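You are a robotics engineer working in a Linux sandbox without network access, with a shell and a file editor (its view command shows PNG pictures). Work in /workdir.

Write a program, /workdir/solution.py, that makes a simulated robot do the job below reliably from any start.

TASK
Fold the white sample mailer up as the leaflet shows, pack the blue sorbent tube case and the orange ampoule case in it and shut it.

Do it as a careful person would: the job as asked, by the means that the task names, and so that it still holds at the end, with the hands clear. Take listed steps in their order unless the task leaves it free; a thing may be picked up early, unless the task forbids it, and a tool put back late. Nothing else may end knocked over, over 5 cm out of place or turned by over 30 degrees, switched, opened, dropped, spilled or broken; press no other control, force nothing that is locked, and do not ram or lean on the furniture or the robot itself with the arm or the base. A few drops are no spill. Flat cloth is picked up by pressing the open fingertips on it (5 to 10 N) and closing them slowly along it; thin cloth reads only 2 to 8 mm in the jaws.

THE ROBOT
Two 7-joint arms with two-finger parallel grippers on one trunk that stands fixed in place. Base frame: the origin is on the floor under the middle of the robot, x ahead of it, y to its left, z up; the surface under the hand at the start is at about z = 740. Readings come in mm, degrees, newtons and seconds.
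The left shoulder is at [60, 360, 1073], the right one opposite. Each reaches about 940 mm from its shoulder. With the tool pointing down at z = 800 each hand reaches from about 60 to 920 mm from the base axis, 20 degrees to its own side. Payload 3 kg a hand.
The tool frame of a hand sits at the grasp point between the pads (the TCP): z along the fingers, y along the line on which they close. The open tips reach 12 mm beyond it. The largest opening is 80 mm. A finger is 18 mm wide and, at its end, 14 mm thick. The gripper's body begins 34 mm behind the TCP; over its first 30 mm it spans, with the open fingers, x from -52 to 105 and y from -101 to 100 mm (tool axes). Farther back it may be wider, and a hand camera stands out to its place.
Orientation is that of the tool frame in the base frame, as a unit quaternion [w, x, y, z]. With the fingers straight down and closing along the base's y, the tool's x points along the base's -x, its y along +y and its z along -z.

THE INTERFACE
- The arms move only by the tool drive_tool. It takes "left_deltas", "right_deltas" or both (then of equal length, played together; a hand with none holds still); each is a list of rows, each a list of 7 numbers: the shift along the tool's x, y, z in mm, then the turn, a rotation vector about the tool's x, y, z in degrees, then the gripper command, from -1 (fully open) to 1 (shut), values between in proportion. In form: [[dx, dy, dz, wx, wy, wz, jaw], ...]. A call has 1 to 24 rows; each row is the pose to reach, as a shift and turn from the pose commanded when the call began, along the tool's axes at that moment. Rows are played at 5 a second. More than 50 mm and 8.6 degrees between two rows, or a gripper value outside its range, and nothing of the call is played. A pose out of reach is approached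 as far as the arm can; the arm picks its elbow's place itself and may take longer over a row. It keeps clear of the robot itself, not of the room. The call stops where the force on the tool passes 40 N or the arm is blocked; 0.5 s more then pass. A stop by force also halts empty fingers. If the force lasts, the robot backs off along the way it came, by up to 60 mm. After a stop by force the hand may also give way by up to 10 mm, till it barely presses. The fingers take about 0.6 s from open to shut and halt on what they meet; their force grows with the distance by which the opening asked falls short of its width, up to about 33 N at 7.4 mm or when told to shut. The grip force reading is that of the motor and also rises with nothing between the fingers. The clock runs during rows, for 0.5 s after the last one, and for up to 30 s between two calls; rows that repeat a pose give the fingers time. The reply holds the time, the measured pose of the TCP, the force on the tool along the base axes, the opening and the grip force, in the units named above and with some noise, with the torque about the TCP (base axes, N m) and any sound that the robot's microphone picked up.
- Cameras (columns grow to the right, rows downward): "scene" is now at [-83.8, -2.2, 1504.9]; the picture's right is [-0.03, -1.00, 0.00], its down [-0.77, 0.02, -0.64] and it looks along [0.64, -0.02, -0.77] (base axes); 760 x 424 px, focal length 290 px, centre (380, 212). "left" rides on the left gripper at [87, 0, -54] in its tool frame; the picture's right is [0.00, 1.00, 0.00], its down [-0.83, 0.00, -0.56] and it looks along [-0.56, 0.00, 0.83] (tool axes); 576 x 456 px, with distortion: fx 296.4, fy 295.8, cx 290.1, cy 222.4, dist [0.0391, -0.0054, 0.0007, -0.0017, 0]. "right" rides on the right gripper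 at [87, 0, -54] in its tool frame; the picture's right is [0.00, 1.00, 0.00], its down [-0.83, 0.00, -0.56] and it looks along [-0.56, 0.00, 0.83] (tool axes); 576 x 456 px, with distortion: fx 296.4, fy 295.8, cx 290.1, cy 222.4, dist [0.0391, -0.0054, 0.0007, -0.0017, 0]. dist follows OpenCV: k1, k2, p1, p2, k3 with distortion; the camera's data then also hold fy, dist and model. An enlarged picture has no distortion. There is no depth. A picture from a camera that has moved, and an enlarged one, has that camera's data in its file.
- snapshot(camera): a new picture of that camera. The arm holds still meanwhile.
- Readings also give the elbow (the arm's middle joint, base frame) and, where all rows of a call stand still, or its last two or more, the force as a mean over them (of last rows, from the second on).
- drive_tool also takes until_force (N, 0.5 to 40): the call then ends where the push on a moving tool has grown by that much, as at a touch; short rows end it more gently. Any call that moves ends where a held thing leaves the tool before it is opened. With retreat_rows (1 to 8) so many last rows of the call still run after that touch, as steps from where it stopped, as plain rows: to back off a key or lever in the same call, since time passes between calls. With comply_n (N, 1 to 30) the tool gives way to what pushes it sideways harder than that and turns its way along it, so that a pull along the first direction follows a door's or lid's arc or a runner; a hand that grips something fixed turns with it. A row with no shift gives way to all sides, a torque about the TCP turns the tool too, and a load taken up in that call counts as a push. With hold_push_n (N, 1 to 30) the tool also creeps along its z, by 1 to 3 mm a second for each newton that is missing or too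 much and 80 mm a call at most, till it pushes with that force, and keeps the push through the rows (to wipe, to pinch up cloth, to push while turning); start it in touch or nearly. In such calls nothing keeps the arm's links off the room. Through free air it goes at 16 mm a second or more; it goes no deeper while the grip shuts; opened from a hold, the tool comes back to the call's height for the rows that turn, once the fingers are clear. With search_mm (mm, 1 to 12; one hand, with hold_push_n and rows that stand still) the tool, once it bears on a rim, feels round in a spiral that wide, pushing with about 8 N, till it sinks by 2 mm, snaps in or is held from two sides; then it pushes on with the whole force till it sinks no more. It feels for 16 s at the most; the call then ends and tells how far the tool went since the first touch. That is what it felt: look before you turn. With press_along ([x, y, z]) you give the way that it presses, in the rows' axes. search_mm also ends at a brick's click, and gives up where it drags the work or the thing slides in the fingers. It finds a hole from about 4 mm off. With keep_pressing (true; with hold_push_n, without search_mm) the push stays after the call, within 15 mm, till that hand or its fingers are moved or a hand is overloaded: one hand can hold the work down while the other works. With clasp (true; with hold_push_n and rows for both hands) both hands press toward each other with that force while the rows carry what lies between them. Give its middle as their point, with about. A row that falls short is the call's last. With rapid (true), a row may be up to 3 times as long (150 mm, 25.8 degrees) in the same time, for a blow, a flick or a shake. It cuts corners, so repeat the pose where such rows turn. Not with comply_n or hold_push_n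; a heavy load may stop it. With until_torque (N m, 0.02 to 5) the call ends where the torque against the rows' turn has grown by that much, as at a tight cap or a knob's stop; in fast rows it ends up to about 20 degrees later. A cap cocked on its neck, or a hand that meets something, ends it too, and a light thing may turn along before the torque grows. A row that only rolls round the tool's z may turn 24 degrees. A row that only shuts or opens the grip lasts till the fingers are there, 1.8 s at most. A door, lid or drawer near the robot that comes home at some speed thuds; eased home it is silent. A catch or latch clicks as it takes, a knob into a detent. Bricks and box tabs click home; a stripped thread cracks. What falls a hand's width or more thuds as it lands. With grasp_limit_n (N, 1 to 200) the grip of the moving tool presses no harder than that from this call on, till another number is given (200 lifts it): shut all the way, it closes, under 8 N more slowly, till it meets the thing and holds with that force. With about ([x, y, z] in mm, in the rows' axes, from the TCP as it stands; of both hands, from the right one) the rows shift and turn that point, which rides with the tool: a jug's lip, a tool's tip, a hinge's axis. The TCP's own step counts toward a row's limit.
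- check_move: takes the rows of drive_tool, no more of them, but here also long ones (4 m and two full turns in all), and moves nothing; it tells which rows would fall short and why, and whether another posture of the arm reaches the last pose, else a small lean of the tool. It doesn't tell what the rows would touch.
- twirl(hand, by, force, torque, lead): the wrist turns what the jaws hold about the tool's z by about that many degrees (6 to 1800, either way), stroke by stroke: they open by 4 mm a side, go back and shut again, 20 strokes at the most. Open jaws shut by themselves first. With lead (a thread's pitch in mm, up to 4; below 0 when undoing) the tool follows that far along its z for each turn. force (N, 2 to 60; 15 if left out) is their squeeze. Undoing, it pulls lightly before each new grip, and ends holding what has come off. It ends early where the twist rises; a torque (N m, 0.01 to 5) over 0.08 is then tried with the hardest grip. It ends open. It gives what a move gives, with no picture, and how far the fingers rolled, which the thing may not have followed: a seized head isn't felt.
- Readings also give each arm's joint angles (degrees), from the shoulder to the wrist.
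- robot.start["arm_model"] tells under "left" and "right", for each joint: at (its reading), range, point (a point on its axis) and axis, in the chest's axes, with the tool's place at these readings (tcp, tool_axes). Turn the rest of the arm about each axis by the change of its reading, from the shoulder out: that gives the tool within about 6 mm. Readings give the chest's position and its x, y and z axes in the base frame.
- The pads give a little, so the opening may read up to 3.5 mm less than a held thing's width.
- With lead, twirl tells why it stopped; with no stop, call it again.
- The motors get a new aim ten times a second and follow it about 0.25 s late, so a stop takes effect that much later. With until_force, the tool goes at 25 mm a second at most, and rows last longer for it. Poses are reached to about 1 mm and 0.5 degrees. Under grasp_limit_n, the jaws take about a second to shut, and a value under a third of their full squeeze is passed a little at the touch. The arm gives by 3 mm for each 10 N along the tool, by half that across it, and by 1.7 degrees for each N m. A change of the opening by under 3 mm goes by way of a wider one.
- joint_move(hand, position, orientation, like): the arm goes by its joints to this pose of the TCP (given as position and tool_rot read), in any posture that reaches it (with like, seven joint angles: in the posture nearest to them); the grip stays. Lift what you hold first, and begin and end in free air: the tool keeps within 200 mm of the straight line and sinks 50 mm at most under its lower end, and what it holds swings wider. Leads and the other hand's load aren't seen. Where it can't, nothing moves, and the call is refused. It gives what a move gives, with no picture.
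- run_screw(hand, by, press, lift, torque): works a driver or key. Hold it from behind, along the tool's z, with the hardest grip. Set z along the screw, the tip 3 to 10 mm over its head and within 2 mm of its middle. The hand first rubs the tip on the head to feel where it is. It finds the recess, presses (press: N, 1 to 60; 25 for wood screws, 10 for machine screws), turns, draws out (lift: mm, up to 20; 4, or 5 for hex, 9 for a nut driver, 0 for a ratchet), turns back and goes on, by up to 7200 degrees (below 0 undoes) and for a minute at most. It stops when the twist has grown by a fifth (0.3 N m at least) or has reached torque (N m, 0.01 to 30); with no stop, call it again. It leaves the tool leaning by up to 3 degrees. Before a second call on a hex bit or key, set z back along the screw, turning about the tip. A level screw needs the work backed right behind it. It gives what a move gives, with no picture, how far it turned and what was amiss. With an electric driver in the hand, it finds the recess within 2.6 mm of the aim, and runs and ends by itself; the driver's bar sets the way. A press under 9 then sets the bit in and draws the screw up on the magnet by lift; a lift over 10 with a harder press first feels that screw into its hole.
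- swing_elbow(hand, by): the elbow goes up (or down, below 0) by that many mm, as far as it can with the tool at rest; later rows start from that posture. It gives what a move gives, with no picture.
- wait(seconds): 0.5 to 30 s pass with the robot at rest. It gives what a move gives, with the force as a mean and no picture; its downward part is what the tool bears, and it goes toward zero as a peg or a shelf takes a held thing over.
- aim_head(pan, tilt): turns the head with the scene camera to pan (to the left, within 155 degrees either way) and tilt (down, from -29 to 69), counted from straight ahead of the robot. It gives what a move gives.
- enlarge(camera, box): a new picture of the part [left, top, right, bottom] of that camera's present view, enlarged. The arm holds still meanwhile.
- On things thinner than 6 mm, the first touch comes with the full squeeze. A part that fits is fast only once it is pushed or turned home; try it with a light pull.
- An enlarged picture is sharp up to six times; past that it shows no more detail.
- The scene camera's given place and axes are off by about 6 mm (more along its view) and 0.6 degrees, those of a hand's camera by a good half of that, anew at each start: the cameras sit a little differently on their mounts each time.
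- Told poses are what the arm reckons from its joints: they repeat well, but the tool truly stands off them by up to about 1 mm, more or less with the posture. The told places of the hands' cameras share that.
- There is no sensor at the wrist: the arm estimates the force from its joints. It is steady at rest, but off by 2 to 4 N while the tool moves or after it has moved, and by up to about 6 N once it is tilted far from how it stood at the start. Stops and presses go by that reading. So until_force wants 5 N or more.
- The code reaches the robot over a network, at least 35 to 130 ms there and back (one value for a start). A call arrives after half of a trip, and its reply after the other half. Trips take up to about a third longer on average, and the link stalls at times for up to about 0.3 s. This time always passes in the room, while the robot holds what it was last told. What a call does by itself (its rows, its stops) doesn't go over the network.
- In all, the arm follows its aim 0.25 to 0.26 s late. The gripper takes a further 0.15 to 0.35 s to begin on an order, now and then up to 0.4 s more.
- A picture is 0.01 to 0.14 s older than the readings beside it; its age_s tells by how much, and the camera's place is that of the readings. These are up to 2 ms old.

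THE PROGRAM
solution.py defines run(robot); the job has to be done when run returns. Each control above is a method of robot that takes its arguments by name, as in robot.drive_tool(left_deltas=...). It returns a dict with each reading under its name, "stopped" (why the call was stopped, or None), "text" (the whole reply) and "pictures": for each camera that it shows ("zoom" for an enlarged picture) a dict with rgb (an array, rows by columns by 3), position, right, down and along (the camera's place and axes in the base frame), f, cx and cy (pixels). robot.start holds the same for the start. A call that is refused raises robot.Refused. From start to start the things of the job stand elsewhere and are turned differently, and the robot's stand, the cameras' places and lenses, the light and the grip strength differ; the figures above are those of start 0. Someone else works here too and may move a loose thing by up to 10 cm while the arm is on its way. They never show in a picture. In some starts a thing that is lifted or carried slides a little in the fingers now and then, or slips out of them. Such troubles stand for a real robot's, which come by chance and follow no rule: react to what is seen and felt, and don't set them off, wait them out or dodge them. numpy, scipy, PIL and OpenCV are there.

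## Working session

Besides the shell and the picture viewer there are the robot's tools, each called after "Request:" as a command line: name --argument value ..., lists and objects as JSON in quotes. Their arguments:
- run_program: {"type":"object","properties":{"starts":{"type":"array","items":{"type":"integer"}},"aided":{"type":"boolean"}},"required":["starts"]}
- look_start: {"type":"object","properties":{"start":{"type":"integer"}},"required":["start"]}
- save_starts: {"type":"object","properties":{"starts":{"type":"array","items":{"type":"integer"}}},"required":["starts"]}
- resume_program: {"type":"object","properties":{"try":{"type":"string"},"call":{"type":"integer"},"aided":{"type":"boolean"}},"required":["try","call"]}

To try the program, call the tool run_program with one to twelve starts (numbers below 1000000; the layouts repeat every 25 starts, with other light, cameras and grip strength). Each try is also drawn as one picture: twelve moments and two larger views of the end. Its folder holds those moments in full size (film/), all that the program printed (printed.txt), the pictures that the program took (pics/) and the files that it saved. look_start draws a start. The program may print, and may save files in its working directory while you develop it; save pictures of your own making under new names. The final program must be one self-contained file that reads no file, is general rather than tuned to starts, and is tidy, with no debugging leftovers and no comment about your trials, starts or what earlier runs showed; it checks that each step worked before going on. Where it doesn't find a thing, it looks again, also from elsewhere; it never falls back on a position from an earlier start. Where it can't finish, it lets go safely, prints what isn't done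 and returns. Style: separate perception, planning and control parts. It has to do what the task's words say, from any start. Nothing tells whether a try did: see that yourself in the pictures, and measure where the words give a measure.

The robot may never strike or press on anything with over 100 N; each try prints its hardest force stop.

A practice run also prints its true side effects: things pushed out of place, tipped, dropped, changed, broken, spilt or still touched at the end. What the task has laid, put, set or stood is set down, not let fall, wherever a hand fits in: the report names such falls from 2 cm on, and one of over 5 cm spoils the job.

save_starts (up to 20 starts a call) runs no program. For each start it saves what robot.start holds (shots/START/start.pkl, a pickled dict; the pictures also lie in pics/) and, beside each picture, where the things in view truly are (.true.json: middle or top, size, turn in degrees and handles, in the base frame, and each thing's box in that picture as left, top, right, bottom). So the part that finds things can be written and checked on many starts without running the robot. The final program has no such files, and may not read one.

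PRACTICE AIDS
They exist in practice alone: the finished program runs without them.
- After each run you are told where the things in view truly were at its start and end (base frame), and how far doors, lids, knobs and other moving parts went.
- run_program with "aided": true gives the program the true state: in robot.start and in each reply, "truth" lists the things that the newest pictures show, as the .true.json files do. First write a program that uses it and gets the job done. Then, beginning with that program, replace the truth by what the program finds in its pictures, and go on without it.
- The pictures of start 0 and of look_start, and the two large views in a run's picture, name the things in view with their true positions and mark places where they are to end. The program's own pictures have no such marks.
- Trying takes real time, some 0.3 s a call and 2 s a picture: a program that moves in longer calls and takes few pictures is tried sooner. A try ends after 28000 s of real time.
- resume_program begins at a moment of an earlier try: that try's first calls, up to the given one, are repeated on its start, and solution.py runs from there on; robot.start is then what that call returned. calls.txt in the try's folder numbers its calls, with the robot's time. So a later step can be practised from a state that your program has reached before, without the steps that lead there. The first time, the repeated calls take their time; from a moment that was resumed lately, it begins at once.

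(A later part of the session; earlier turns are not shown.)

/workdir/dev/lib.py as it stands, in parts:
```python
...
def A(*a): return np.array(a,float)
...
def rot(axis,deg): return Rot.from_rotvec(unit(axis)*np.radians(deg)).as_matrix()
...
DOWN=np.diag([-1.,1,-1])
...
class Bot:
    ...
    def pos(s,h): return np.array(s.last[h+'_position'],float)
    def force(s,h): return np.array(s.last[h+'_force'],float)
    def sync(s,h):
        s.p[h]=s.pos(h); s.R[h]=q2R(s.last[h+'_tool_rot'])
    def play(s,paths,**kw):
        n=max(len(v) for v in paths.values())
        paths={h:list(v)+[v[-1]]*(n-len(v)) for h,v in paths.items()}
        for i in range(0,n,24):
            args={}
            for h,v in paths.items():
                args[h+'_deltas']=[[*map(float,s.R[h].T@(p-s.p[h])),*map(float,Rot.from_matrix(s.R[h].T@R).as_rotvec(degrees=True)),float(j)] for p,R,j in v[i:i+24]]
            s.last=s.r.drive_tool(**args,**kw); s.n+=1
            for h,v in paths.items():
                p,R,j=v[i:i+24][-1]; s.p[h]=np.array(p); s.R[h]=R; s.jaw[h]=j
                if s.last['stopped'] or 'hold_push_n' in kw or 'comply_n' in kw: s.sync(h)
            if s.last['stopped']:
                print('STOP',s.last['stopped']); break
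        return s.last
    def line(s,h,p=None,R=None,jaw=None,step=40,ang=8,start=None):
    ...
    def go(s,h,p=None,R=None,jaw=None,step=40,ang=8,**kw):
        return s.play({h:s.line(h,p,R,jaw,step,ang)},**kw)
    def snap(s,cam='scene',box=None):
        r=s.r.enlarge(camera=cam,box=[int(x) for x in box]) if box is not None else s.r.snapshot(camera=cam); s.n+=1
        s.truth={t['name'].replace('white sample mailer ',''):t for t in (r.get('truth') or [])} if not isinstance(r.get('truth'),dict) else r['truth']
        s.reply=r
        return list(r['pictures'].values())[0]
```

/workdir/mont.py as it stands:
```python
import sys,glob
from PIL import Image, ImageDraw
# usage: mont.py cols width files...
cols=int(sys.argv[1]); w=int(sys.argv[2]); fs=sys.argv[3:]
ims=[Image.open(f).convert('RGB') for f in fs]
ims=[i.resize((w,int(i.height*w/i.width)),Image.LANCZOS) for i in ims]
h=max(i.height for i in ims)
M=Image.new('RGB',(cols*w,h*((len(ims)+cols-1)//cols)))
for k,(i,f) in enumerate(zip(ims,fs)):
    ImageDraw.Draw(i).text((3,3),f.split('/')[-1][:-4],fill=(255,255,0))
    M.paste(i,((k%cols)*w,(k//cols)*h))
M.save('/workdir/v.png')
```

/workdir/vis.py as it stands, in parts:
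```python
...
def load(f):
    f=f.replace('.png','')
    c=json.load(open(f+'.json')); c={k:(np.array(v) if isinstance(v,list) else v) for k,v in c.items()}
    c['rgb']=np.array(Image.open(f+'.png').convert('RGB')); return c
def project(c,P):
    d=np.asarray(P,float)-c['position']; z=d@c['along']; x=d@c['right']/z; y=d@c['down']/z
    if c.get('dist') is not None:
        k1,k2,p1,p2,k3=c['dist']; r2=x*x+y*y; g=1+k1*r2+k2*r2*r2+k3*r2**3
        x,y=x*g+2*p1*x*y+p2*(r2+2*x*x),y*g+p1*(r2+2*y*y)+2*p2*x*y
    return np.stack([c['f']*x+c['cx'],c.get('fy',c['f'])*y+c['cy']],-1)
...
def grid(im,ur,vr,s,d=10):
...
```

Request:
run_program --starts '[0]'

```text
start 0: the program ran to its end; ended at 14 s after 12 calls; force stops 0; side effects: sample mailer right inner is still touched; picture: runs/005_start0/film.png
truly, at the start (base frame, mm): white sample mailer middle [546.0, -134.0, 741.0], turned -93.0 degrees; blue sorbent tube case middle [584.0, 268.0, 752.0], turned 52.0 degrees; white sample mailer inside top [550.0, -134.0, 743.0], turned -93.0 degrees; orange ampoule case middle [650.0, 215.0, 752.0], turned 52.0 degrees; grey post tray middle [617.0, 242.0, 744.0], turned 52.0 degrees; white sample mailer right back ear middle [621.0, -252.0, 741.0], turned to 0.0 degrees (shut 90.0, open 0.0); white sample mailer right outer wall middle [538.0, -257.0, 741.0], turned to -0.0 degrees (shut 90.0, open 0.0); white sample mailer right wall top middle [536.0, -290.0, 741.0], turned to 0.0 degrees (shut 90.0, open 0.0); white sample mailer right lid wing middle [705.0, -247.0, 741.0], turned to 0.0 degrees (shut 90.0, open 0.0); white sample mailer right inner wall middle [534.0, -322.0, 741.0], turned to 0.0 degrees (shut 90.0, open 0.0); white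 sample mailer back wall middle [629.0, -139.0, 741.0], turned to -0.0 degrees (shut 90.0, open 0.0); white sample mailer left inner wall middle [557.0, 54.0, 741.0], turned to 0.0 degrees (shut 90.0, open 0.0); white sample mailer right front ear middle [457.0, -242.0, 741.0], turned to -0.0 degrees (shut 90.0, open 0.0); white sample mailer lid middle [711.0, -144.0, 741.0], turned to -0.0 degrees (shut 90.0, open 0.0); white sample mailer left wall top middle [555.0, 22.0, 741.0], turned to 0.0 degrees (shut 90.0, open 0.0); white sample mailer front wall middle [462.0, -129.0, 741.0], turned to 0.0 degrees (shut 90.0, open 0.0)
truly, at the end (base frame, mm): white sample mailer middle [546.0, -133.0, 742.0], turned -94.0 degrees; blue sorbent tube case middle [584.0, 268.0, 752.0], turned 52.0 degrees; white sample mailer inside top [550.0, -134.0, 743.0], turned -94.0 degrees; orange ampoule case middle [650.0, 215.0, 752.0], turned 52.0 degrees; white sample mailer back wall middle [630.0, -139.0, 742.0], turned to -0.0 degrees (shut 90.0, open 0.0); white sample mailer left outer wall middle [554.0, -11.0, 742.0], turned to 0.1 degrees (shut 90.0, open 0.0); white sample mailer front wall middle [463.0, -128.0, 742.0], turned to -0.0 degrees (shut 90.0, open 0.0); white sample mailer left back ear middle [635.0, -25.0, 742.0], turned to 0.1 degrees (shut 90.0, open 0.0); white sample mailer left front ear middle [471.0, -15.0, 742.0], turned to -0.0 degrees (shut 90.0, open 0.0); white sample mailer left wall top middle [556.0, 22.0, 742.0], turned to 0.0 degrees (shut 90.0, open 0.0); white sample mailer left inner wall middle [558.0, 54.0, 742.0], turned to -0.0 degrees (shut 90.0, open 0.0); white sample mailer right outer wall middle [539.0, -256.0, 742.0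], turned to 0.1 degrees (shut 90.0, open 0.0); grey post tray middle [617.0, 242.0, 744.0], turned 52.0 degrees; white sample mailer lid middle [711.0, -144.0, 742.0], turned to 0.1 degrees (shut 90.0, open 0.0); white sample mailer right front ear middle [457.0, -242.0, 742.0], turned to -0.0 degrees (shut 90.0, open 0.0); white sample mailer left lid wing middle [718.0, -40.0, 742.0], turned to -0.0 degrees (shut 90.0, open 0.0)
truly, parts that move: white sample mailer right back ear turns from 90 (shut) to 0 (open) degrees: 0 at the start, 0 to 0 on the way, -0 at the end; white sample mailer right outer wall turns from 90 (shut) to 0 (open) degrees: -0 at the start, -0 to 0.1 on the way, 0.1 at the end; white sample mailer right wall top turns from 90 (shut) to 0 (open) degrees: 0 at the start, 0 to 0 on the way, 0 at the end; white sample mailer right lid wing turns from 90 (shut) to 0 (open) degrees: 0 at the start, 0 to 0 on the way, 0 at the end; white sample mailer right inner wall turns from 90 (shut) to 0 (open) degrees: 0 at the start, 0 to 0 on the way, 0 at the end; white sample mailer back wall turns from 90 (shut) to 0 (open) degrees: -0 at the start, -0 to -0 on the way, -0 at the end; white sample mailer left inner wall turns from 90 (shut) to 0 (open) degrees: 0 at the start, 0 to 0 on the way, -0 at the end; white sample mailer right front ear turns from 90 (shut) to 0 (open) degrees: -0 at the start, -0 to -0 on the way, -0 at the end
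STOP stopped in row 16 (right hand): the arm was blocked (hand on something outside); the commanded pose is now the measured one
t: 9.5
left_position: [559.9, 150.0, 949.9]
left_tool_rot: [0.0, 0.0, 1.0, 0.0]
left_force: [1.0, -0.1, 1.4]
left_ft_torque: [-0.03, 0.1, 0.05]
left_finger_gap: 48.0
left_grip_force: 0.2
left_joint angles: [12.1, 8.4, 10.8, 127.4, -2.2, 44.4, 24.4]
left_elbow: [180.1, 318.1, 1373.9]
right_position: [560.9, -107.8, 919.9]
right_tool_rot: [-0.62, 0.336, 0.339, 0.623]
right_force: [1.7, -0.3, -3.5]
right_ft_torque: [0.38, 0.13, 0.27]
right_finger_gap: 80.0
right_grip_force: 0.1
right_joint angles: [-10.2, 49.3, 14.5, 115.8, 95.7, 111.4, 16.8]
right_elbow: [350.9, -391.1, 1219.0]
right joints allow a turn about the tool's z of: [100.0, -220.0]
the right wrist leant on something, up to 34 N
chest position: [-0.1, 0.1, 1072.9]
chest axes: [[1.0, 0.0001, 0.0001], [-0.0001, 1.0, -0.0001], [-0.0001, 0.0001, 1.0]]
head pan, tilt: [-1.5, 50.5]
stops so far: 1
stopped in row 16 (right hand): the arm was blocked (hand on something outside); the commanded pose is now the measured one
[559.9, 149.9, 949.8] [0.0, 0.0, 1.0, 0.0] 48.0
[560.2, 150.4, 949.8] [-0.001, 0.709, 0.705, 0.0] 48.0
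```

```bash
cd /workdir; d=$(ls -d runs/* | tail -1); python3 mont.py 3 576 $(ls $d/pics/*.png | tail -n +4)
```

```text
(no output)
```

View /workdir/v.png

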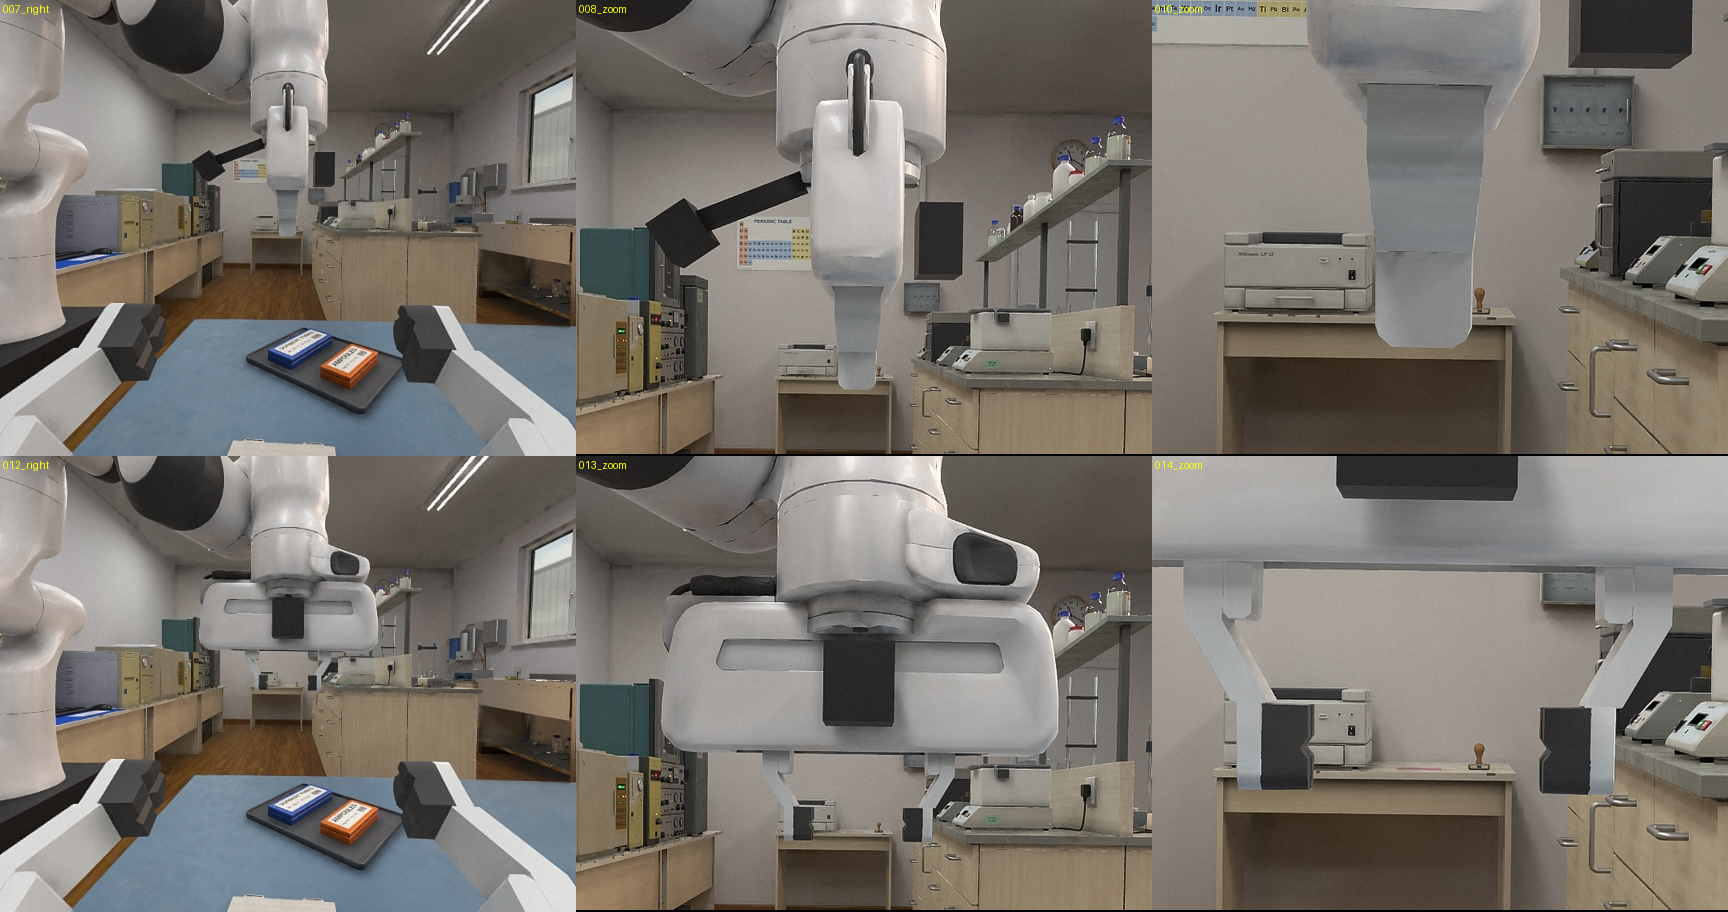

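```bash
cd /workdir; python3 -c "
from vis import *
def plane(c,o,a,b,ur,vr,s):
    u,v=np.meshgrid(np.arange(ur[0],ur[1],1/s),np.arange(vr[1],vr[0],-1/s))
    P=np.array(o)+u[...,None]*np.array(a)+v[...,None]*np.array(b)
    q=project(c,P).astype(np.float32)
    return grid(cv2.remap(c['rgb'],q[...,0],q[...,1],cv2.INTER_CUBIC),ur,vr,s)
d='runs/005_start0/pics/'
a=plane(load(d+'008_zoom'),[560,150,950],[1,0,0],[0,0,1],(-120,120),(-20,200),3.5)
b=plane(load(d+'013_zoom'),[560,150,950],[1,0,0],[0,0,1],(-120,120),(-20,200),3.5)
c=plane(load(d+'010_zoom'),[560,150-38,950],[1,0,0],[0,0,1],(-60,60),(-20,50),7)
e=plane(load(d+'014_zoom'),[560,150-8,950],[1,0,0],[0,0,1],(-60,60),(-20,50),7)
Image.fromarray(np.vstack([np.hstack([a,b]),np.hstack([c,e])])).save('v.png')
"
```

```text
(no output)
```

View /workdir/v.png

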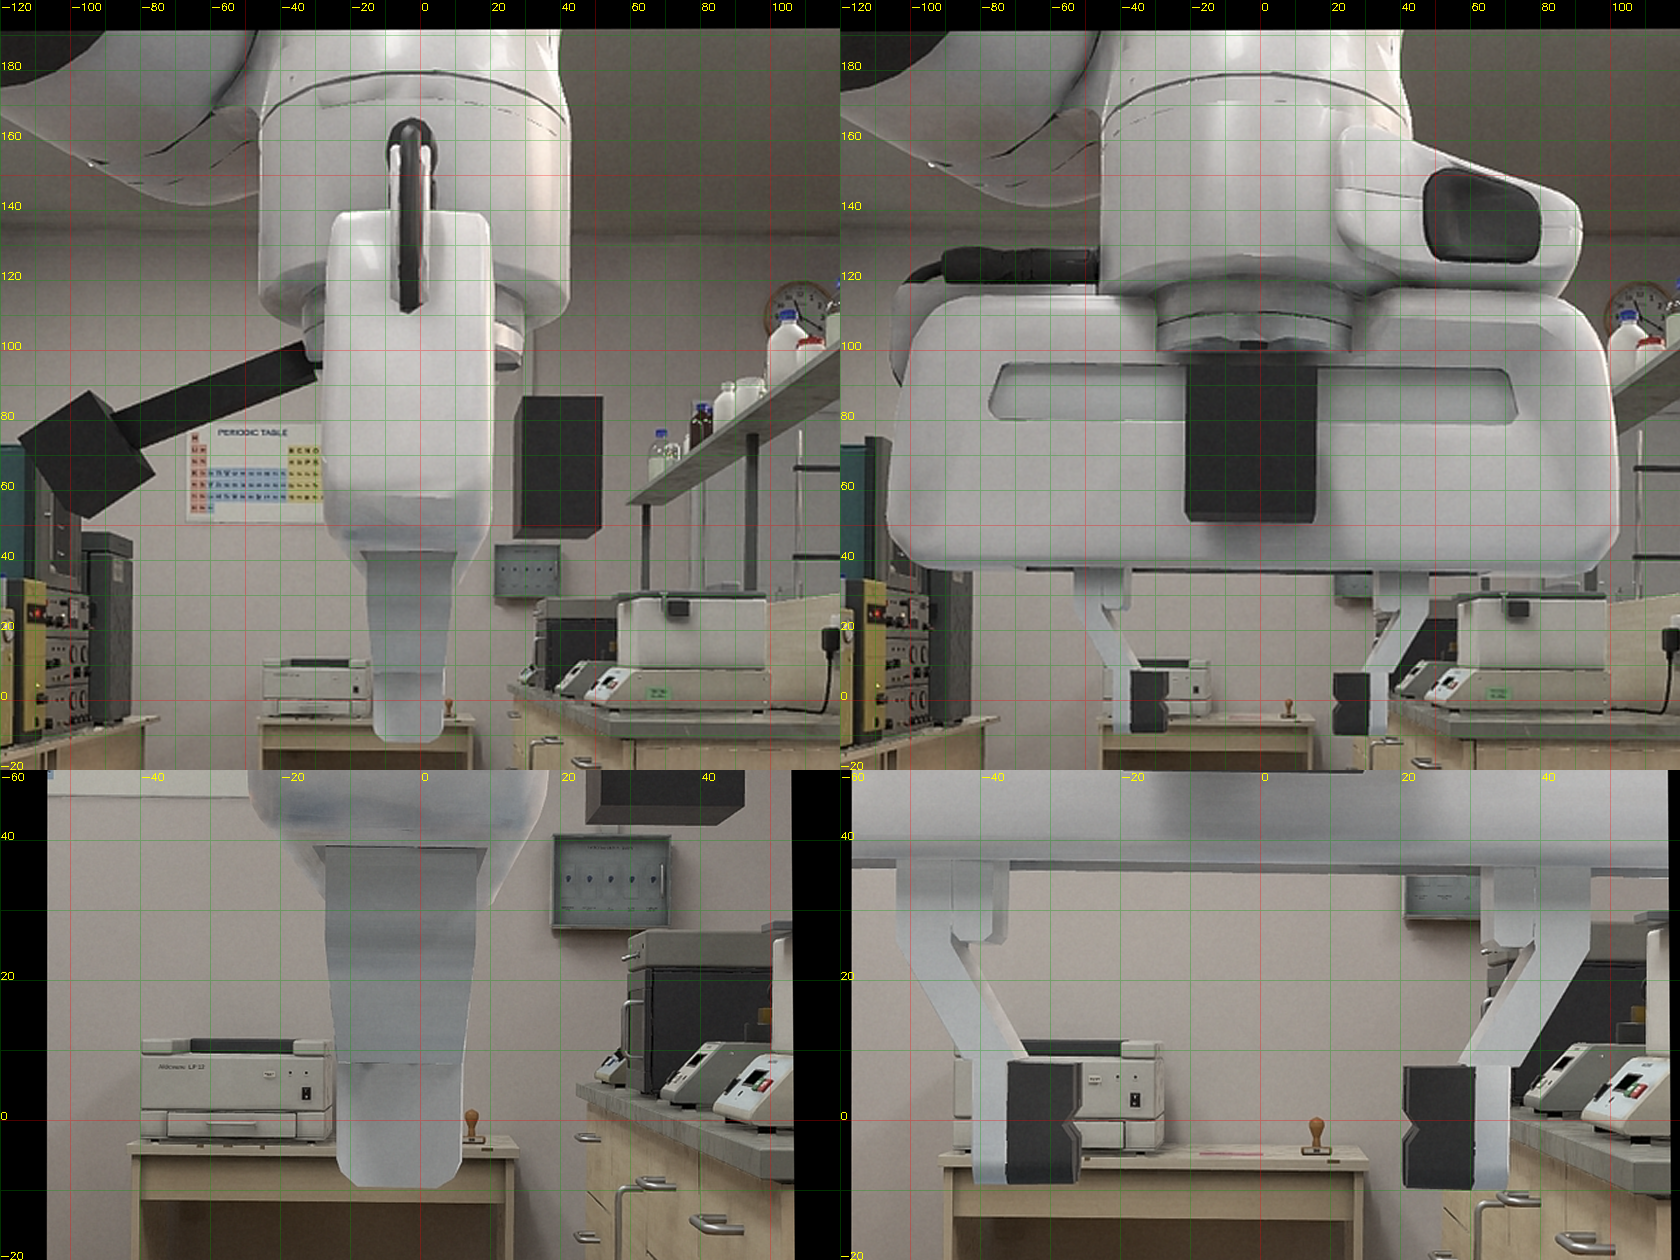

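```bash
cd /workdir; cat >> dev/lib.py <<'E'
class Box:
    def __init__(s,x,y,yaw,z=740.): s.o=A(x,y,z); s.R=rot(Z,yaw); s.yaw=yaw
    def P(s,*p): return s.o+s.R@(A(*p) if len(p)==3 else np.asarray(p[0],float))
    def inv(s,p): return s.R.T@(np.asarray(p,float)-s.o)
def tool(xdir_deg,lean=0,roll=0):
    """box-frame tool orientation: tool x heads along xdir (deg), lean>0 tips the top toward tool +x, roll>0 toward tool +y"""
    return rot(Z,xdir_deg-180)@DOWN@rot(Y,-lean)@rot(X,roll)
SH={'front wall':'F','back wall':'B','lid':'L','tuck flap':'T','left front ear':'lfe','right front ear':'rfe','left back ear':'lbe','right back ear':'rbe','left outer wall':'lo','left wall top':'lt','left inner wall':'li','right outer wall':'ro','right wall top':'rt','right inner wall':'ri','left lid wing':'lw','right lid wing':'rw'}
def show(b,tag,cam='scene',box=None):
    b.snap(cam,box); T=b.truth; m=T.get('white sample mailer')
    print(f"[{b.n}] {tag} t={b.reply['t']:.0f}",(m['centre'],m['yaw'],m['tilt']) if m else None,' '.join(f"{v}={T[k]['now']:.0f}" for k,v in SH.items() if k in T and abs(T[k]['now'])>=0.5),'| unseen',' '.join(v for k,v in SH.items() if k not in T))
def sbox(b,p,w=130):
    c=b.r.start['pictures']['scene']; d=np.asarray(p)-c['position']; z=d@c['along']
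    x,y=c['cx']+c['f']*(d@c['right'])/z,c['cy']+c['f']*(d@c['down'])/z
    return [x-w*0.7,y-w*0.45,x+w*0.7,y+w*0.35]
E
cat > dev/e1.py <<'E'
def run(robot):
    b=Bot(robot); B=Box(546,-134,-93.4); zb=sbox(b,B.o)
    def pose(c,tip,R): # contact point c (tool frame) at tip (box frame)
        R=B.R@R; return B.P(tip)-R@A(*c),R
    Rh=tool(135,-10)
    b.go('left',*pose((0,0,12),(-65,25,150),Rh),1)
    b.go('right',*pose((0,0,12),(50,-135,150),tool(-90)),1)
    b.go('left',*pose((0,0,12),(-65,25,15),Rh))
    r=b.go('left',*pose((0,0,12),(-65,25,-5),Rh),step=3,until_force=6); print(B.inv(b.pos('left')),b.force('left'))
    r=b.play({'left':[(b.p['left'],b.R['left'],1)]*6},hold_push_n=14,keep_pressing=True); print(r['text'])
    b.go('right',*pose((0,0,12),(50,-135,12),tool(-90)))
    r=b.go('right',*pose((0,0,12),(50,-135,-5),tool(-90)),step=1,until_force=5); print(B.inv(b.pos('right')),b.force('right'))
    c=(-8.8,0,12)
    b.go('right',*pose(c,(50,-118,1),tool(-90)))
    b.go('right',*pose(c,(50,-118,0.3),tool(-90)))
    print(B.inv(b.pos('right')),b.force('right'))
    for v in (-114,-113,-112,-111.5,-111):
        b.go('right',*pose(c,(50,v,0.3),tool(-90))); robot.wait(seconds=0.5); b.n+=1
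        print(v,B.inv(b.pos('right')),b.force('right')@B.R)
    show(b,'touch','right')
    L=57
    def arc(a,L=L): return pose(c,(50,-54-L*np.cos(np.radians(a)),0.3+L*np.sin(np.radians(a))),tool(-90))
    for a0,a1 in ((0,5),(5,10),(10,20),(20,30)):
        b.play({'right':[(*arc(a),1) for a in np.linspace(a0,a1,5)[1:]]})
        print(B.inv(b.pos('right')),b.force('right')@B.R,b.force('left')@B.R)
        show(b,f'arc {a1}','scene',zb)
    b.go('right',*pose(c,(50,-130,30),tool(-90)))
    show(b,'free','scene',zb)
E
cat dev/lib.py dev/e1.py > solution.py
```

```text
(no output)
```

Request:
run_program --starts '[0]' --aided true

```text
start 0: the program crashed; ended at 28 s after 20 calls; force stops 0; side effects: sample mailer is still touched; picture: runs/006_start0/film.png
truly, at the start (base frame, mm): white sample mailer middle [546.0, -134.0, 741.0], turned -93.0 degrees; blue sorbent tube case middle [584.0, 268.0, 752.0], turned 52.0 degrees; white sample mailer inside top [550.0, -134.0, 743.0], turned -93.0 degrees; orange ampoule case middle [650.0, 215.0, 752.0], turned 52.0 degrees; grey post tray middle [617.0, 242.0, 744.0], turned 52.0 degrees; white sample mailer right back ear middle [621.0, -252.0, 741.0], turned to 0.0 degrees (shut 90.0, open 0.0); white sample mailer right outer wall middle [538.0, -257.0, 741.0], turned to -0.0 degrees (shut 90.0, open 0.0); white sample mailer right wall top middle [536.0, -290.0, 741.0], turned to 0.0 degrees (shut 90.0, open 0.0); white sample mailer right lid wing middle [705.0, -247.0, 741.0], turned to 0.0 degrees (shut 90.0, open 0.0); white sample mailer right inner wall middle [534.0, -322.0, 741.0], turned to 0.0 degrees (shut 90.0, open 0.0); white sample mailer back wall middle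 [629.0, -139.0, 741.0], turned to -0.0 degrees (shut 90.0, open 0.0); white sample mailer left inner wall middle [557.0, 54.0, 741.0], turned to 0.0 degrees (shut 90.0, open 0.0); white sample mailer right front ear middle [457.0, -242.0, 741.0], turned to -0.0 degrees (shut 90.0, open 0.0); white sample mailer lid middle [711.0, -144.0, 741.0], turned to -0.0 degrees (shut 90.0, open 0.0); white sample mailer left wall top middle [555.0, 22.0, 741.0], turned to 0.0 degrees (shut 90.0, open 0.0); white sample mailer front wall middle [462.0, -129.0, 741.0], turned to 0.0 degrees (shut 90.0, open 0.0)
truly, at the end (base frame, mm): white sample mailer middle [546.0, -134.0, 741.0], turned -94.0 degrees; blue sorbent tube case middle [584.0, 268.0, 752.0], turned 52.0 degrees; white sample mailer inside top [550.0, -135.0, 743.0], turned -94.0 degrees; orange ampoule case middle [650.0, 215.0, 752.0], turned 52.0 degrees; white sample mailer left outer wall middle [554.0, -12.0, 741.0], turned to 0.0 degrees (shut 90.0, open 0.0); white sample mailer left back ear middle [635.0, -26.0, 742.0], turned to 0.0 degrees (shut 90.0, open 0.0); white sample mailer back wall middle [630.0, -139.0, 741.0], turned to 0.0 degrees (shut 90.0, open 0.0); white sample mailer left wall top middle [556.0, 21.0, 742.0], turned to -0.0 degrees (shut 90.0, open 0.0); white sample mailer left front ear middle [471.0, -16.0, 742.0], turned to 0.0 degrees (shut 90.0, open 0.0); white sample mailer front wall middle [463.0, -129.0, 742.0], turned to 0.0 degrees (shut 90.0, open 0.0); white sample mailer left inner wall middle [558.0, 53.0, 742.0], turned to -0.0 degrees (shut 90.0, open 0.0); white sample mailer right back ear middle [621.0, -253.0, 742.0], turned to 0.0 degrees (shut 90.0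, open 0.0); white sample mailer left lid wing middle [718.0, -41.0, 741.0], turned to 0.0 degrees (shut 90.0, open 0.0); white sample mailer lid middle [711.0, -144.0, 742.0], turned to -0.0 degrees (shut 90.0, open 0.0); white sample mailer right outer wall middle [539.0, -257.0, 742.0], turned to 0.0 degrees (shut 90.0, open 0.0); white sample mailer right wall top middle [537.0, -290.0, 742.0], turned to -0.0 degrees (shut 90.0, open 0.0)
truly, parts that move: white sample mailer right back ear turns from 90 (shut) to 0 (open) degrees: 0 at the start, 0 to 0 on the way, 0 at the end; white sample mailer right outer wall turns from 90 (shut) to 0 (open) degrees: -0 at the start, -0 to -0 on the way, 0 at the end; white sample mailer right wall top turns from 90 (shut) to 0 (open) degrees: 0 at the start, 0 to 0 on the way, -0 at the end; white sample mailer right lid wing turns from 90 (shut) to 0 (open) degrees: 0 at the start, 0 to 0 on the way, 0 at the end; white sample mailer right inner wall turns from 90 (shut) to 0 (open) degrees: 0 at the start, 0 to 0 on the way, 0 at the end; white sample mailer back wall turns from 90 (shut) to 0 (open) degrees: -0 at the start, -0 to -0 on the way, 0 at the end; white sample mailer left inner wall turns from 90 (shut) to 0 (open) degrees: 0 at the start, 0 to 0 on the way, -0 at the end; white sample mailer right front ear turns from 90 (shut) to 0 (open) degrees: -0 at the start, -0 to -0 on the way, -0 at the end
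STOP stopped in row 6 (left hand): the force on the tool changed by as much as was asked; the commanded pose now lies on the row's line, as far along as the tool got
[-62.6  23.9  16.6] [ 0.3 -1.1  1.8]
t: 11.2
left_position: [573.6, -72.8, 756.3]
left_tool_rot: [-0.029, 0.931, 0.354, 0.082]
left_force: [-3.7, 2.8, 13.8]
left_mean force: [-3.03, 2.38, 12.66]
left_still pressing with: 14
left_ft_torque: [-0.17, 0.12, 0.06]
left_finger_gap: 0.0
left_grip_force: 25.4
left_joint angles: [40.2, 47.8, 1.3, 96.3, -18.6, 35.9, -82.4]
left_elbow: [279.9, 172.1, 1224.0]
right_position: [583.1, -236.9, 1035.4]
right_tool_rot: [0.0, 0.005, 1.0, -0.001]
right_force: [0.8, 0.1, 2.6]
right_mean force: [0.89, -0.27, 2.44]
right_ft_torque: [-0.12, 0.22, 0.09]
right_finger_gap: 0.0
right_grip_force: 23.8
right_joint angles: [7.9, 0.5, 5.4, 123.4, -0.2, 56.1, 14.0]
right_elbow: [143.1, -341.1, 1387.9]
left joints allow a turn about the tool's z of: [140.0, -240.0]
chest position: [-0.3, 0.1, 1072.9]
chest axes: [[1.0, 0.0, 0.0003], [0.0, 1.0, -0.0001], [-0.0003, 0.0001, 1.0]]
head pan, tilt: [-1.5, 50.5]
[100.8  42.8 140.8] [ 1.6 -0.4 -0.3]
[100.4  51.3 145.7] [-0.5 -0.8  1.9]
-114 [100.   55.1 146. ] [-0.7 -0.1 -0.2]
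-113 [ 99.7  56.3 146. ] [-0.5 -0.4 -0.1]
-112 [ 99.6  57.2 146.3] [-1.3 -1.4  0.2]
-111.5 [ 99.8  57.9 145.6] [-0.7 -0.  -0.1]
-111 [ 99.8  57.9 145.5] [-0.7 -0.1 -0.8]
Traceback (most recent call last):
  File "solution.py", line 86, in run
    show(b,'touch','right')
    ~~~~^^^^^^^^^^^^^^^^^^^
  File "solution.py", line 62, in show
    print(f"[{b.n}] {tag} t={b.reply['t']:.0f}",(m['centre'],m['yaw'],m['tilt']) if m else None,' '.join(f"{v}={T[k]['now']:.0f}" for k,v in SH.items() if k in T and abs(T[k]['now'])>=0.5),'| unseen',' '.join(v for k,v in SH.items() if k not in T))
                             ~~~~~~~^^^^^
KeyError: 't'
```

```bash
cd /workdir; d=$(ls -d runs/* | tail -1); python3 mont.py 3 576 $(ls $d/pics/*.png | tail -n +4)
```

```text
(no output)
```

View /workdir/v.png

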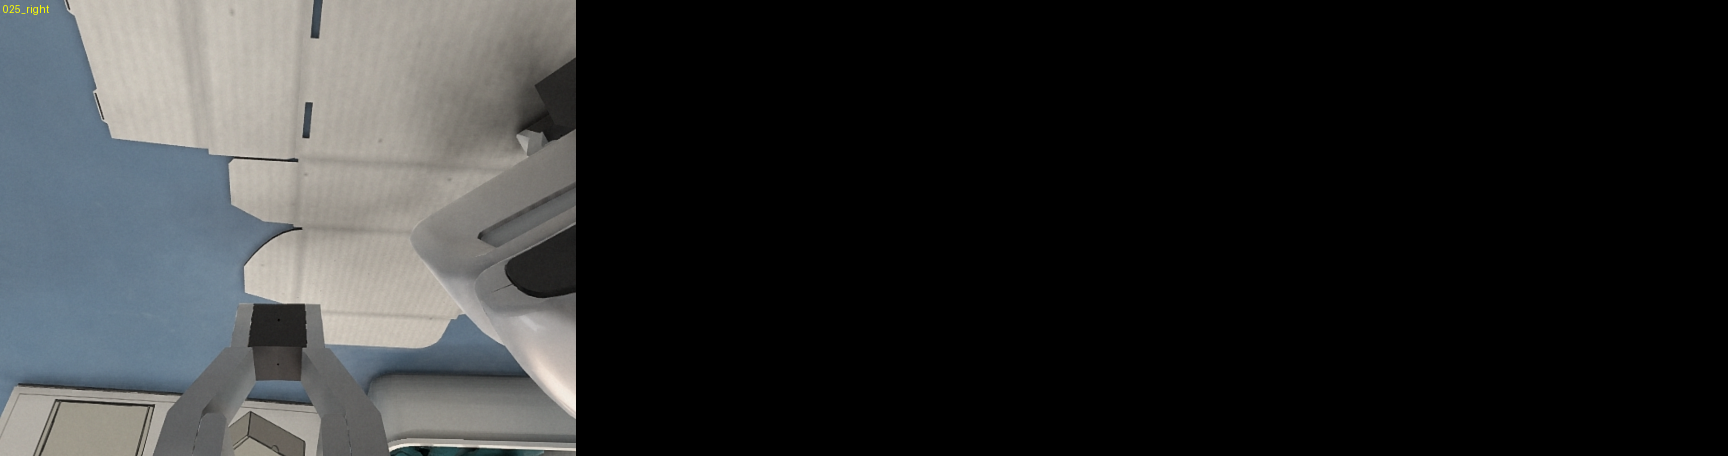

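```bash
cd /workdir; python3 - <<'E'
s=open('dev/lib.py').read()
s=s.replace("""            if s.last['stopped']:
                print('STOP',s.last['stopped']); break
""","""            for l in s.last['text'].split('\\n'):
                if not l.startswith(('t:','left_','right_','chest','head','left joints allow','right joints allow','stops so')): print('   >',s.n,l[:260])
            for h in paths:
                e=np.linalg.norm(s.pos(h)-s.p[h])
                if e>4: print('   OFF',s.n,h,round(e,1),s.last[h+'_joint angles']); s.sync(h)
            if s.last['stopped']: break
""").replace("t={b.reply['t']:.0f}","t={b.last['t']:.0f}")
open('dev/lib.py','w').write(s)
E
cat dev/lib.py dev/e1.py > solution.py; cat runs/006_start0/calls.txt | tr '\n' ';'
```

```text
1 4.2 s drive_tool;2 5.5 s drive_tool;3 7.5 s drive_tool;4 9.3 s drive_tool;5 11.2 s drive_tool;6 12.6 s drive_tool;7 16.6 s drive_tool;8 17.4 s drive_tool;9 18.1 s drive_tool;10 18.9 s drive_tool;11 20.0 s wait;12 20.8 s drive_tool;13 21.9 s wait;14 22.7 s drive_tool;15 23.8 s wait;16 24.6 s drive_tool;17 25.7 s wait;18 26.5 s drive_tool;19 27.6 s wait;20 27.7 s snapshot;
```

Request:
run_program --starts '[0]' --aided true

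```text
start 0: the program crashed; ended at 15 s after 10 calls; force stops 1, the hardest at 40 N; side effects: sample mailer is still touched; picture: runs/007_start0/film.png
truly, at the start (base frame, mm): white sample mailer middle [546.0, -134.0, 741.0], turned -93.0 degrees; blue sorbent tube case middle [584.0, 268.0, 752.0], turned 52.0 degrees; white sample mailer inside top [550.0, -134.0, 743.0], turned -93.0 degrees; orange ampoule case middle [650.0, 215.0, 752.0], turned 52.0 degrees; grey post tray middle [617.0, 242.0, 744.0], turned 52.0 degrees; white sample mailer right back ear middle [621.0, -252.0, 741.0], turned to 0.0 degrees (shut 90.0, open 0.0); white sample mailer right outer wall middle [538.0, -257.0, 741.0], turned to -0.0 degrees (shut 90.0, open 0.0); white sample mailer right wall top middle [536.0, -290.0, 741.0], turned to 0.0 degrees (shut 90.0, open 0.0); white sample mailer right lid wing middle [705.0, -247.0, 741.0], turned to 0.0 degrees (shut 90.0, open 0.0); white sample mailer right inner wall middle [534.0, -322.0, 741.0], turned to 0.0 degrees (shut 90.0, open 0.0); white sample mailer back wall middle [629.0, -139.0, 741.0], turned to -0.0 degrees (shut 90.0, open 0.0); white sample mailer left inner wall middle [557.0, 54.0, 741.0], turned to 0.0 degrees (shut 90.0, open 0.0); white sample mailer right front ear middle [457.0, -242.0, 741.0], turned to -0.0 degrees (shut 90.0, open 0.0); white sample mailer lid middle [711.0, -144.0, 741.0], turned to -0.0 degrees (shut 90.0, open 0.0); white sample mailer left wall top middle [555.0, 22.0, 741.0], turned to 0.0 degrees (shut 90.0, open 0.0); white sample mailer front wall middle [462.0, -129.0, 741.0], turned to 0.0 degrees (shut 90.0, open 0.0)
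truly, at the end (base frame, mm): white sample mailer middle [546.0, -134.0, 741.0], turned -94.0 degrees; blue sorbent tube case middle [584.0, 268.0, 752.0], turned 52.0 degrees; white sample mailer inside top [550.0, -135.0, 743.0], turned -94.0 degrees; orange ampoule case middle [650.0, 215.0, 752.0], turned 52.0 degrees; white sample mailer left outer wall middle [554.0, -12.0, 742.0], turned to 0.0 degrees (shut 90.0, open 0.0); white sample mailer left back ear middle [635.0, -26.0, 742.0], turned to 0.0 degrees (shut 90.0, open 0.0); white sample mailer back wall middle [630.0, -140.0, 741.0], turned to -0.0 degrees (shut 90.0, open 0.0); white sample mailer left wall top middle [556.0, 21.0, 742.0], turned to -0.0 degrees (shut 90.0, open 0.0); white sample mailer left front ear middle [471.0, -16.0, 742.0], turned to 0.0 degrees (shut 90.0, open 0.0); white sample mailer front wall middle [463.0, -129.0, 742.0], turned to 0.0 degrees (shut 90.0, open 0.0); white sample mailer left inner wall middle [558.0, 53.0, 742.0], turned to -0.0 degrees (shut 90.0, open 0.0); white sample mailer left lid wing middle [718.0, -41.0, 742.0], turned to 0.0 degrees (shut 90.0, open 0.0); white sample mailer lid middle [711.0, -145.0, 742.0], turned to 0.0 degrees (shut 90.0, open 0.0); white sample mailer right back ear middle [621.0, -253.0, 742.0], turned to 0.0 degrees (shut 90.0, open 0.0); white sample mailer right outer wall middle [539.0, -257.0, 742.0], turned to 0.0 degrees (shut 90.0, open 0.0); white sample mailer right front ear middle [457.0, -243.0, 742.0], turned to -0.0 degrees (shut 90.0, open 0.0)
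truly, parts that move: white sample mailer right back ear turns from 90 (shut) to 0 (open) degrees: 0 at the start, 0 to 0 on the way, 0 at the end; white sample mailer right outer wall turns from 90 (shut) to 0 (open) degrees: -0 at the start, -0 to -0 on the way, 0 at the end; white sample mailer right wall top turns from 90 (shut) to 0 (open) degrees: 0 at the start, 0 to 0 on the way, 0 at the end; white sample mailer right lid wing turns from 90 (shut) to 0 (open) degrees: 0 at the start, 0 to 0 on the way, 0 at the end; white sample mailer right inner wall turns from 90 (shut) to 0 (open) degrees: 0 at the start, 0 to 0 on the way, 0 at the end; white sample mailer back wall turns from 90 (shut) to 0 (open) degrees: -0 at the start, -0 to 0.1 on the way, -0 at the end; white sample mailer left inner wall turns from 90 (shut) to 0 (open) degrees: 0 at the start, 0 to 0 on the way, -0 at the end; white sample mailer right front ear turns from 90 (shut) to 0 (open) degrees: -0 at the start, -0 to -0 on the way, -0 at the end
4]
left_elbow: [280.9, 172.1, 1224.0]
right_position: [582.9, -237.4, 1035.7]
right_tool_rot: [0.0, 0.004, 1.0, -0.001]
right_force: [0.5, 0.1, 2.1]
right_mean force: [0.8, 0.04, 2.08]
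right_ft_torque: [-0.14, 0.19, 0.13]
right_finger_gap: 0.0
right_grip_force: 23.8
right_joint angles: [7.8, 0.4, 5.4, 123.5, -0.2, 56.1, 13.8]
right_elbow: [143.1, -341.1, 1387.9]
left joints allow a turn about the tool's z of: [140.0, -240.0]
chest position: [-0.3, -0.0, 1072.9]
chest axes: [[1.0, 0.0, 0.0003], [0.0, 1.0, 0.0], [-0.0003, 0.0, 1.0]]
head pan, tilt: [-1.5, 50.5]
   > 6 right hand out of reach, approached as far as the arm can: row 2 (row 2: the arm would meet the other arm; short by 15.0 mm and 0.0 degrees)
   > 6 stopped in row 3 (left hand): the force on the tool passed its limit at 40 N (the readings are from after the stop); the commanded pose is now the measured one
   > 7 right hand out of reach, approached as far as the arm can: row 4 (row 4: the arm would meet the other arm; short by 3.0 mm and 0.0 degrees)
   > 7 the left wrist leant on something, up to 4 N
   OFF 7 right 23.6 [8.8, -0.2, 6.4, 131.9, 0.3, 48.3, 15.9]
   > 8 right hand out of reach, approached as far as the arm can: row 1 (row 1: the arm would meet the other arm; short by 25.0 mm and 0.0 degrees)
   OFF 8 right 47.5 [8.8, -0.2, 6.4, 131.9, 0.3, 48.3, 15.9]
   > 9 right hand out of reach, approached as far as the arm can: row 1 (row 1: the arm would meet the other arm; short by 49.0 mm and 0.0 degrees)
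   OFF 9 right 71.5 [8.8, -0.2, 6.4, 131.9, 0.3, 48.3, 15.9]
Traceback (most recent call last):
  File "solution.py", line 82, in run
    r=b.go('right',*pose((0,0,12),(50,-135,-5),tool(-90)),step=1,until_force=5); print(B.inv(b.pos('right')),b.force('right'))
  File "solution.py", line 50, in go
    return s.play({h:s.line(h,p,R,jaw,step,ang)},**kw)
           ~~~~~~^^^^^^^^^^^^^^^^^^^^^^^^^^^^^^^^^^^^^
  File "solution.py", line 32, in play
    s.last=s.r.drive_tool(**args,**kw); s.n+=1
           ~~~~~~~~~~~~~~^^^^^^^^^^^^^
Refused: row 1 steps farther than a row can; nothing moved
```

```bash
cd /workdir; python3 - <<'E'
s=open('dev/lib.py').read()
s=s.replace("if e>4: print('   OFF',s.n,h,round(e,1),s.last[h+'_joint angles']); s.sync(h)","if e>8: print('   OFF',s.n,h,round(e,1),s.last[h+'_joint angles']); raise SystemExit")
open('dev/lib.py','w').write(s)
E
cat > dev/e1.py <<'E'
def run(robot):
    b=Bot(robot); B=Box(546,-134,-93.4); zb=sbox(b,B.o)
    def pose(c,tip,R): # contact point c (tool frame) at tip (box frame)
        R=B.R@R; return B.P(tip)-R@A(*c),R
    Rh=tool(160,20)
    b.go('right',*pose((0,0,12),(70,-135,150),tool(-90)),1)
    b.go('left',*pose((0,0,12),(-70,45,150),Rh),1)
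    b.go('left',*pose((0,0,12),(-70,45,15),Rh))
    r=b.go('left',*pose((0,0,12),(-70,45,-5),Rh),step=3,until_force=6); print(B.inv(b.pos('left')),b.force('left'))
    r=b.play({'left':[(b.p['left'],b.R['left'],1)]*6},hold_push_n=14,keep_pressing=True)
    b.go('right',*pose((0,0,12),(70,-135,12),tool(-90)))
    r=b.go('right',*pose((0,0,12),(70,-135,-5),tool(-90)),step=1,until_force=5); print(B.inv(b.pos('right')),b.force('right'))
    c=(-8.8,0,12)
    b.go('right',*pose(c,(70,-118,1),tool(-90)))
    b.go('right',*pose(c,(70,-118,0.3),tool(-90)))
    print(B.inv(b.pos('right')),b.force('right'))
    for v in (-114,-113,-112,-111.5,-111):
        b.go('right',*pose(c,(70,v,0.3),tool(-90))); r=robot.wait(seconds=0.5); b.n+=1
        print(v,B.inv(b.pos('right')),A(*r['right_mean force'])@B.R)
    show(b,'touch','right')
    L=57
    def arc(a,L=L): return pose(c,(70,-54-L*np.cos(np.radians(a)),0.3+L*np.sin(np.radians(a))),tool(-90))
    for a0,a1 in ((0,5),(5,10),(10,20),(20,30)):
        b.play({'right':[(*arc(a),1) for a in np.linspace(a0,a1,5)[1:]]})
        print(B.inv(b.pos('right')),b.force('right')@B.R,b.force('left')@B.R)
        show(b,f'arc {a1}','scene',zb)
    b.go('right',*pose(c,(70,-130,30),tool(-90)))
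    show(b,'free','scene',zb)
E
cat dev/lib.py dev/e1.py > solution.py
cat > last.sh <<'E'
#!/bin/bash
# montage of last run's pictures: last.sh cols width [skip]
d=$(ls -d /workdir/runs/* | tail -1); python3 /workdir/mont.py ${1:-3} ${2:-500} $(ls $d/pics/*.png | grep -v /000_ | tail -n +${3:-1}); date
E
chmod +x last.sh
```

```text
(no output)
```

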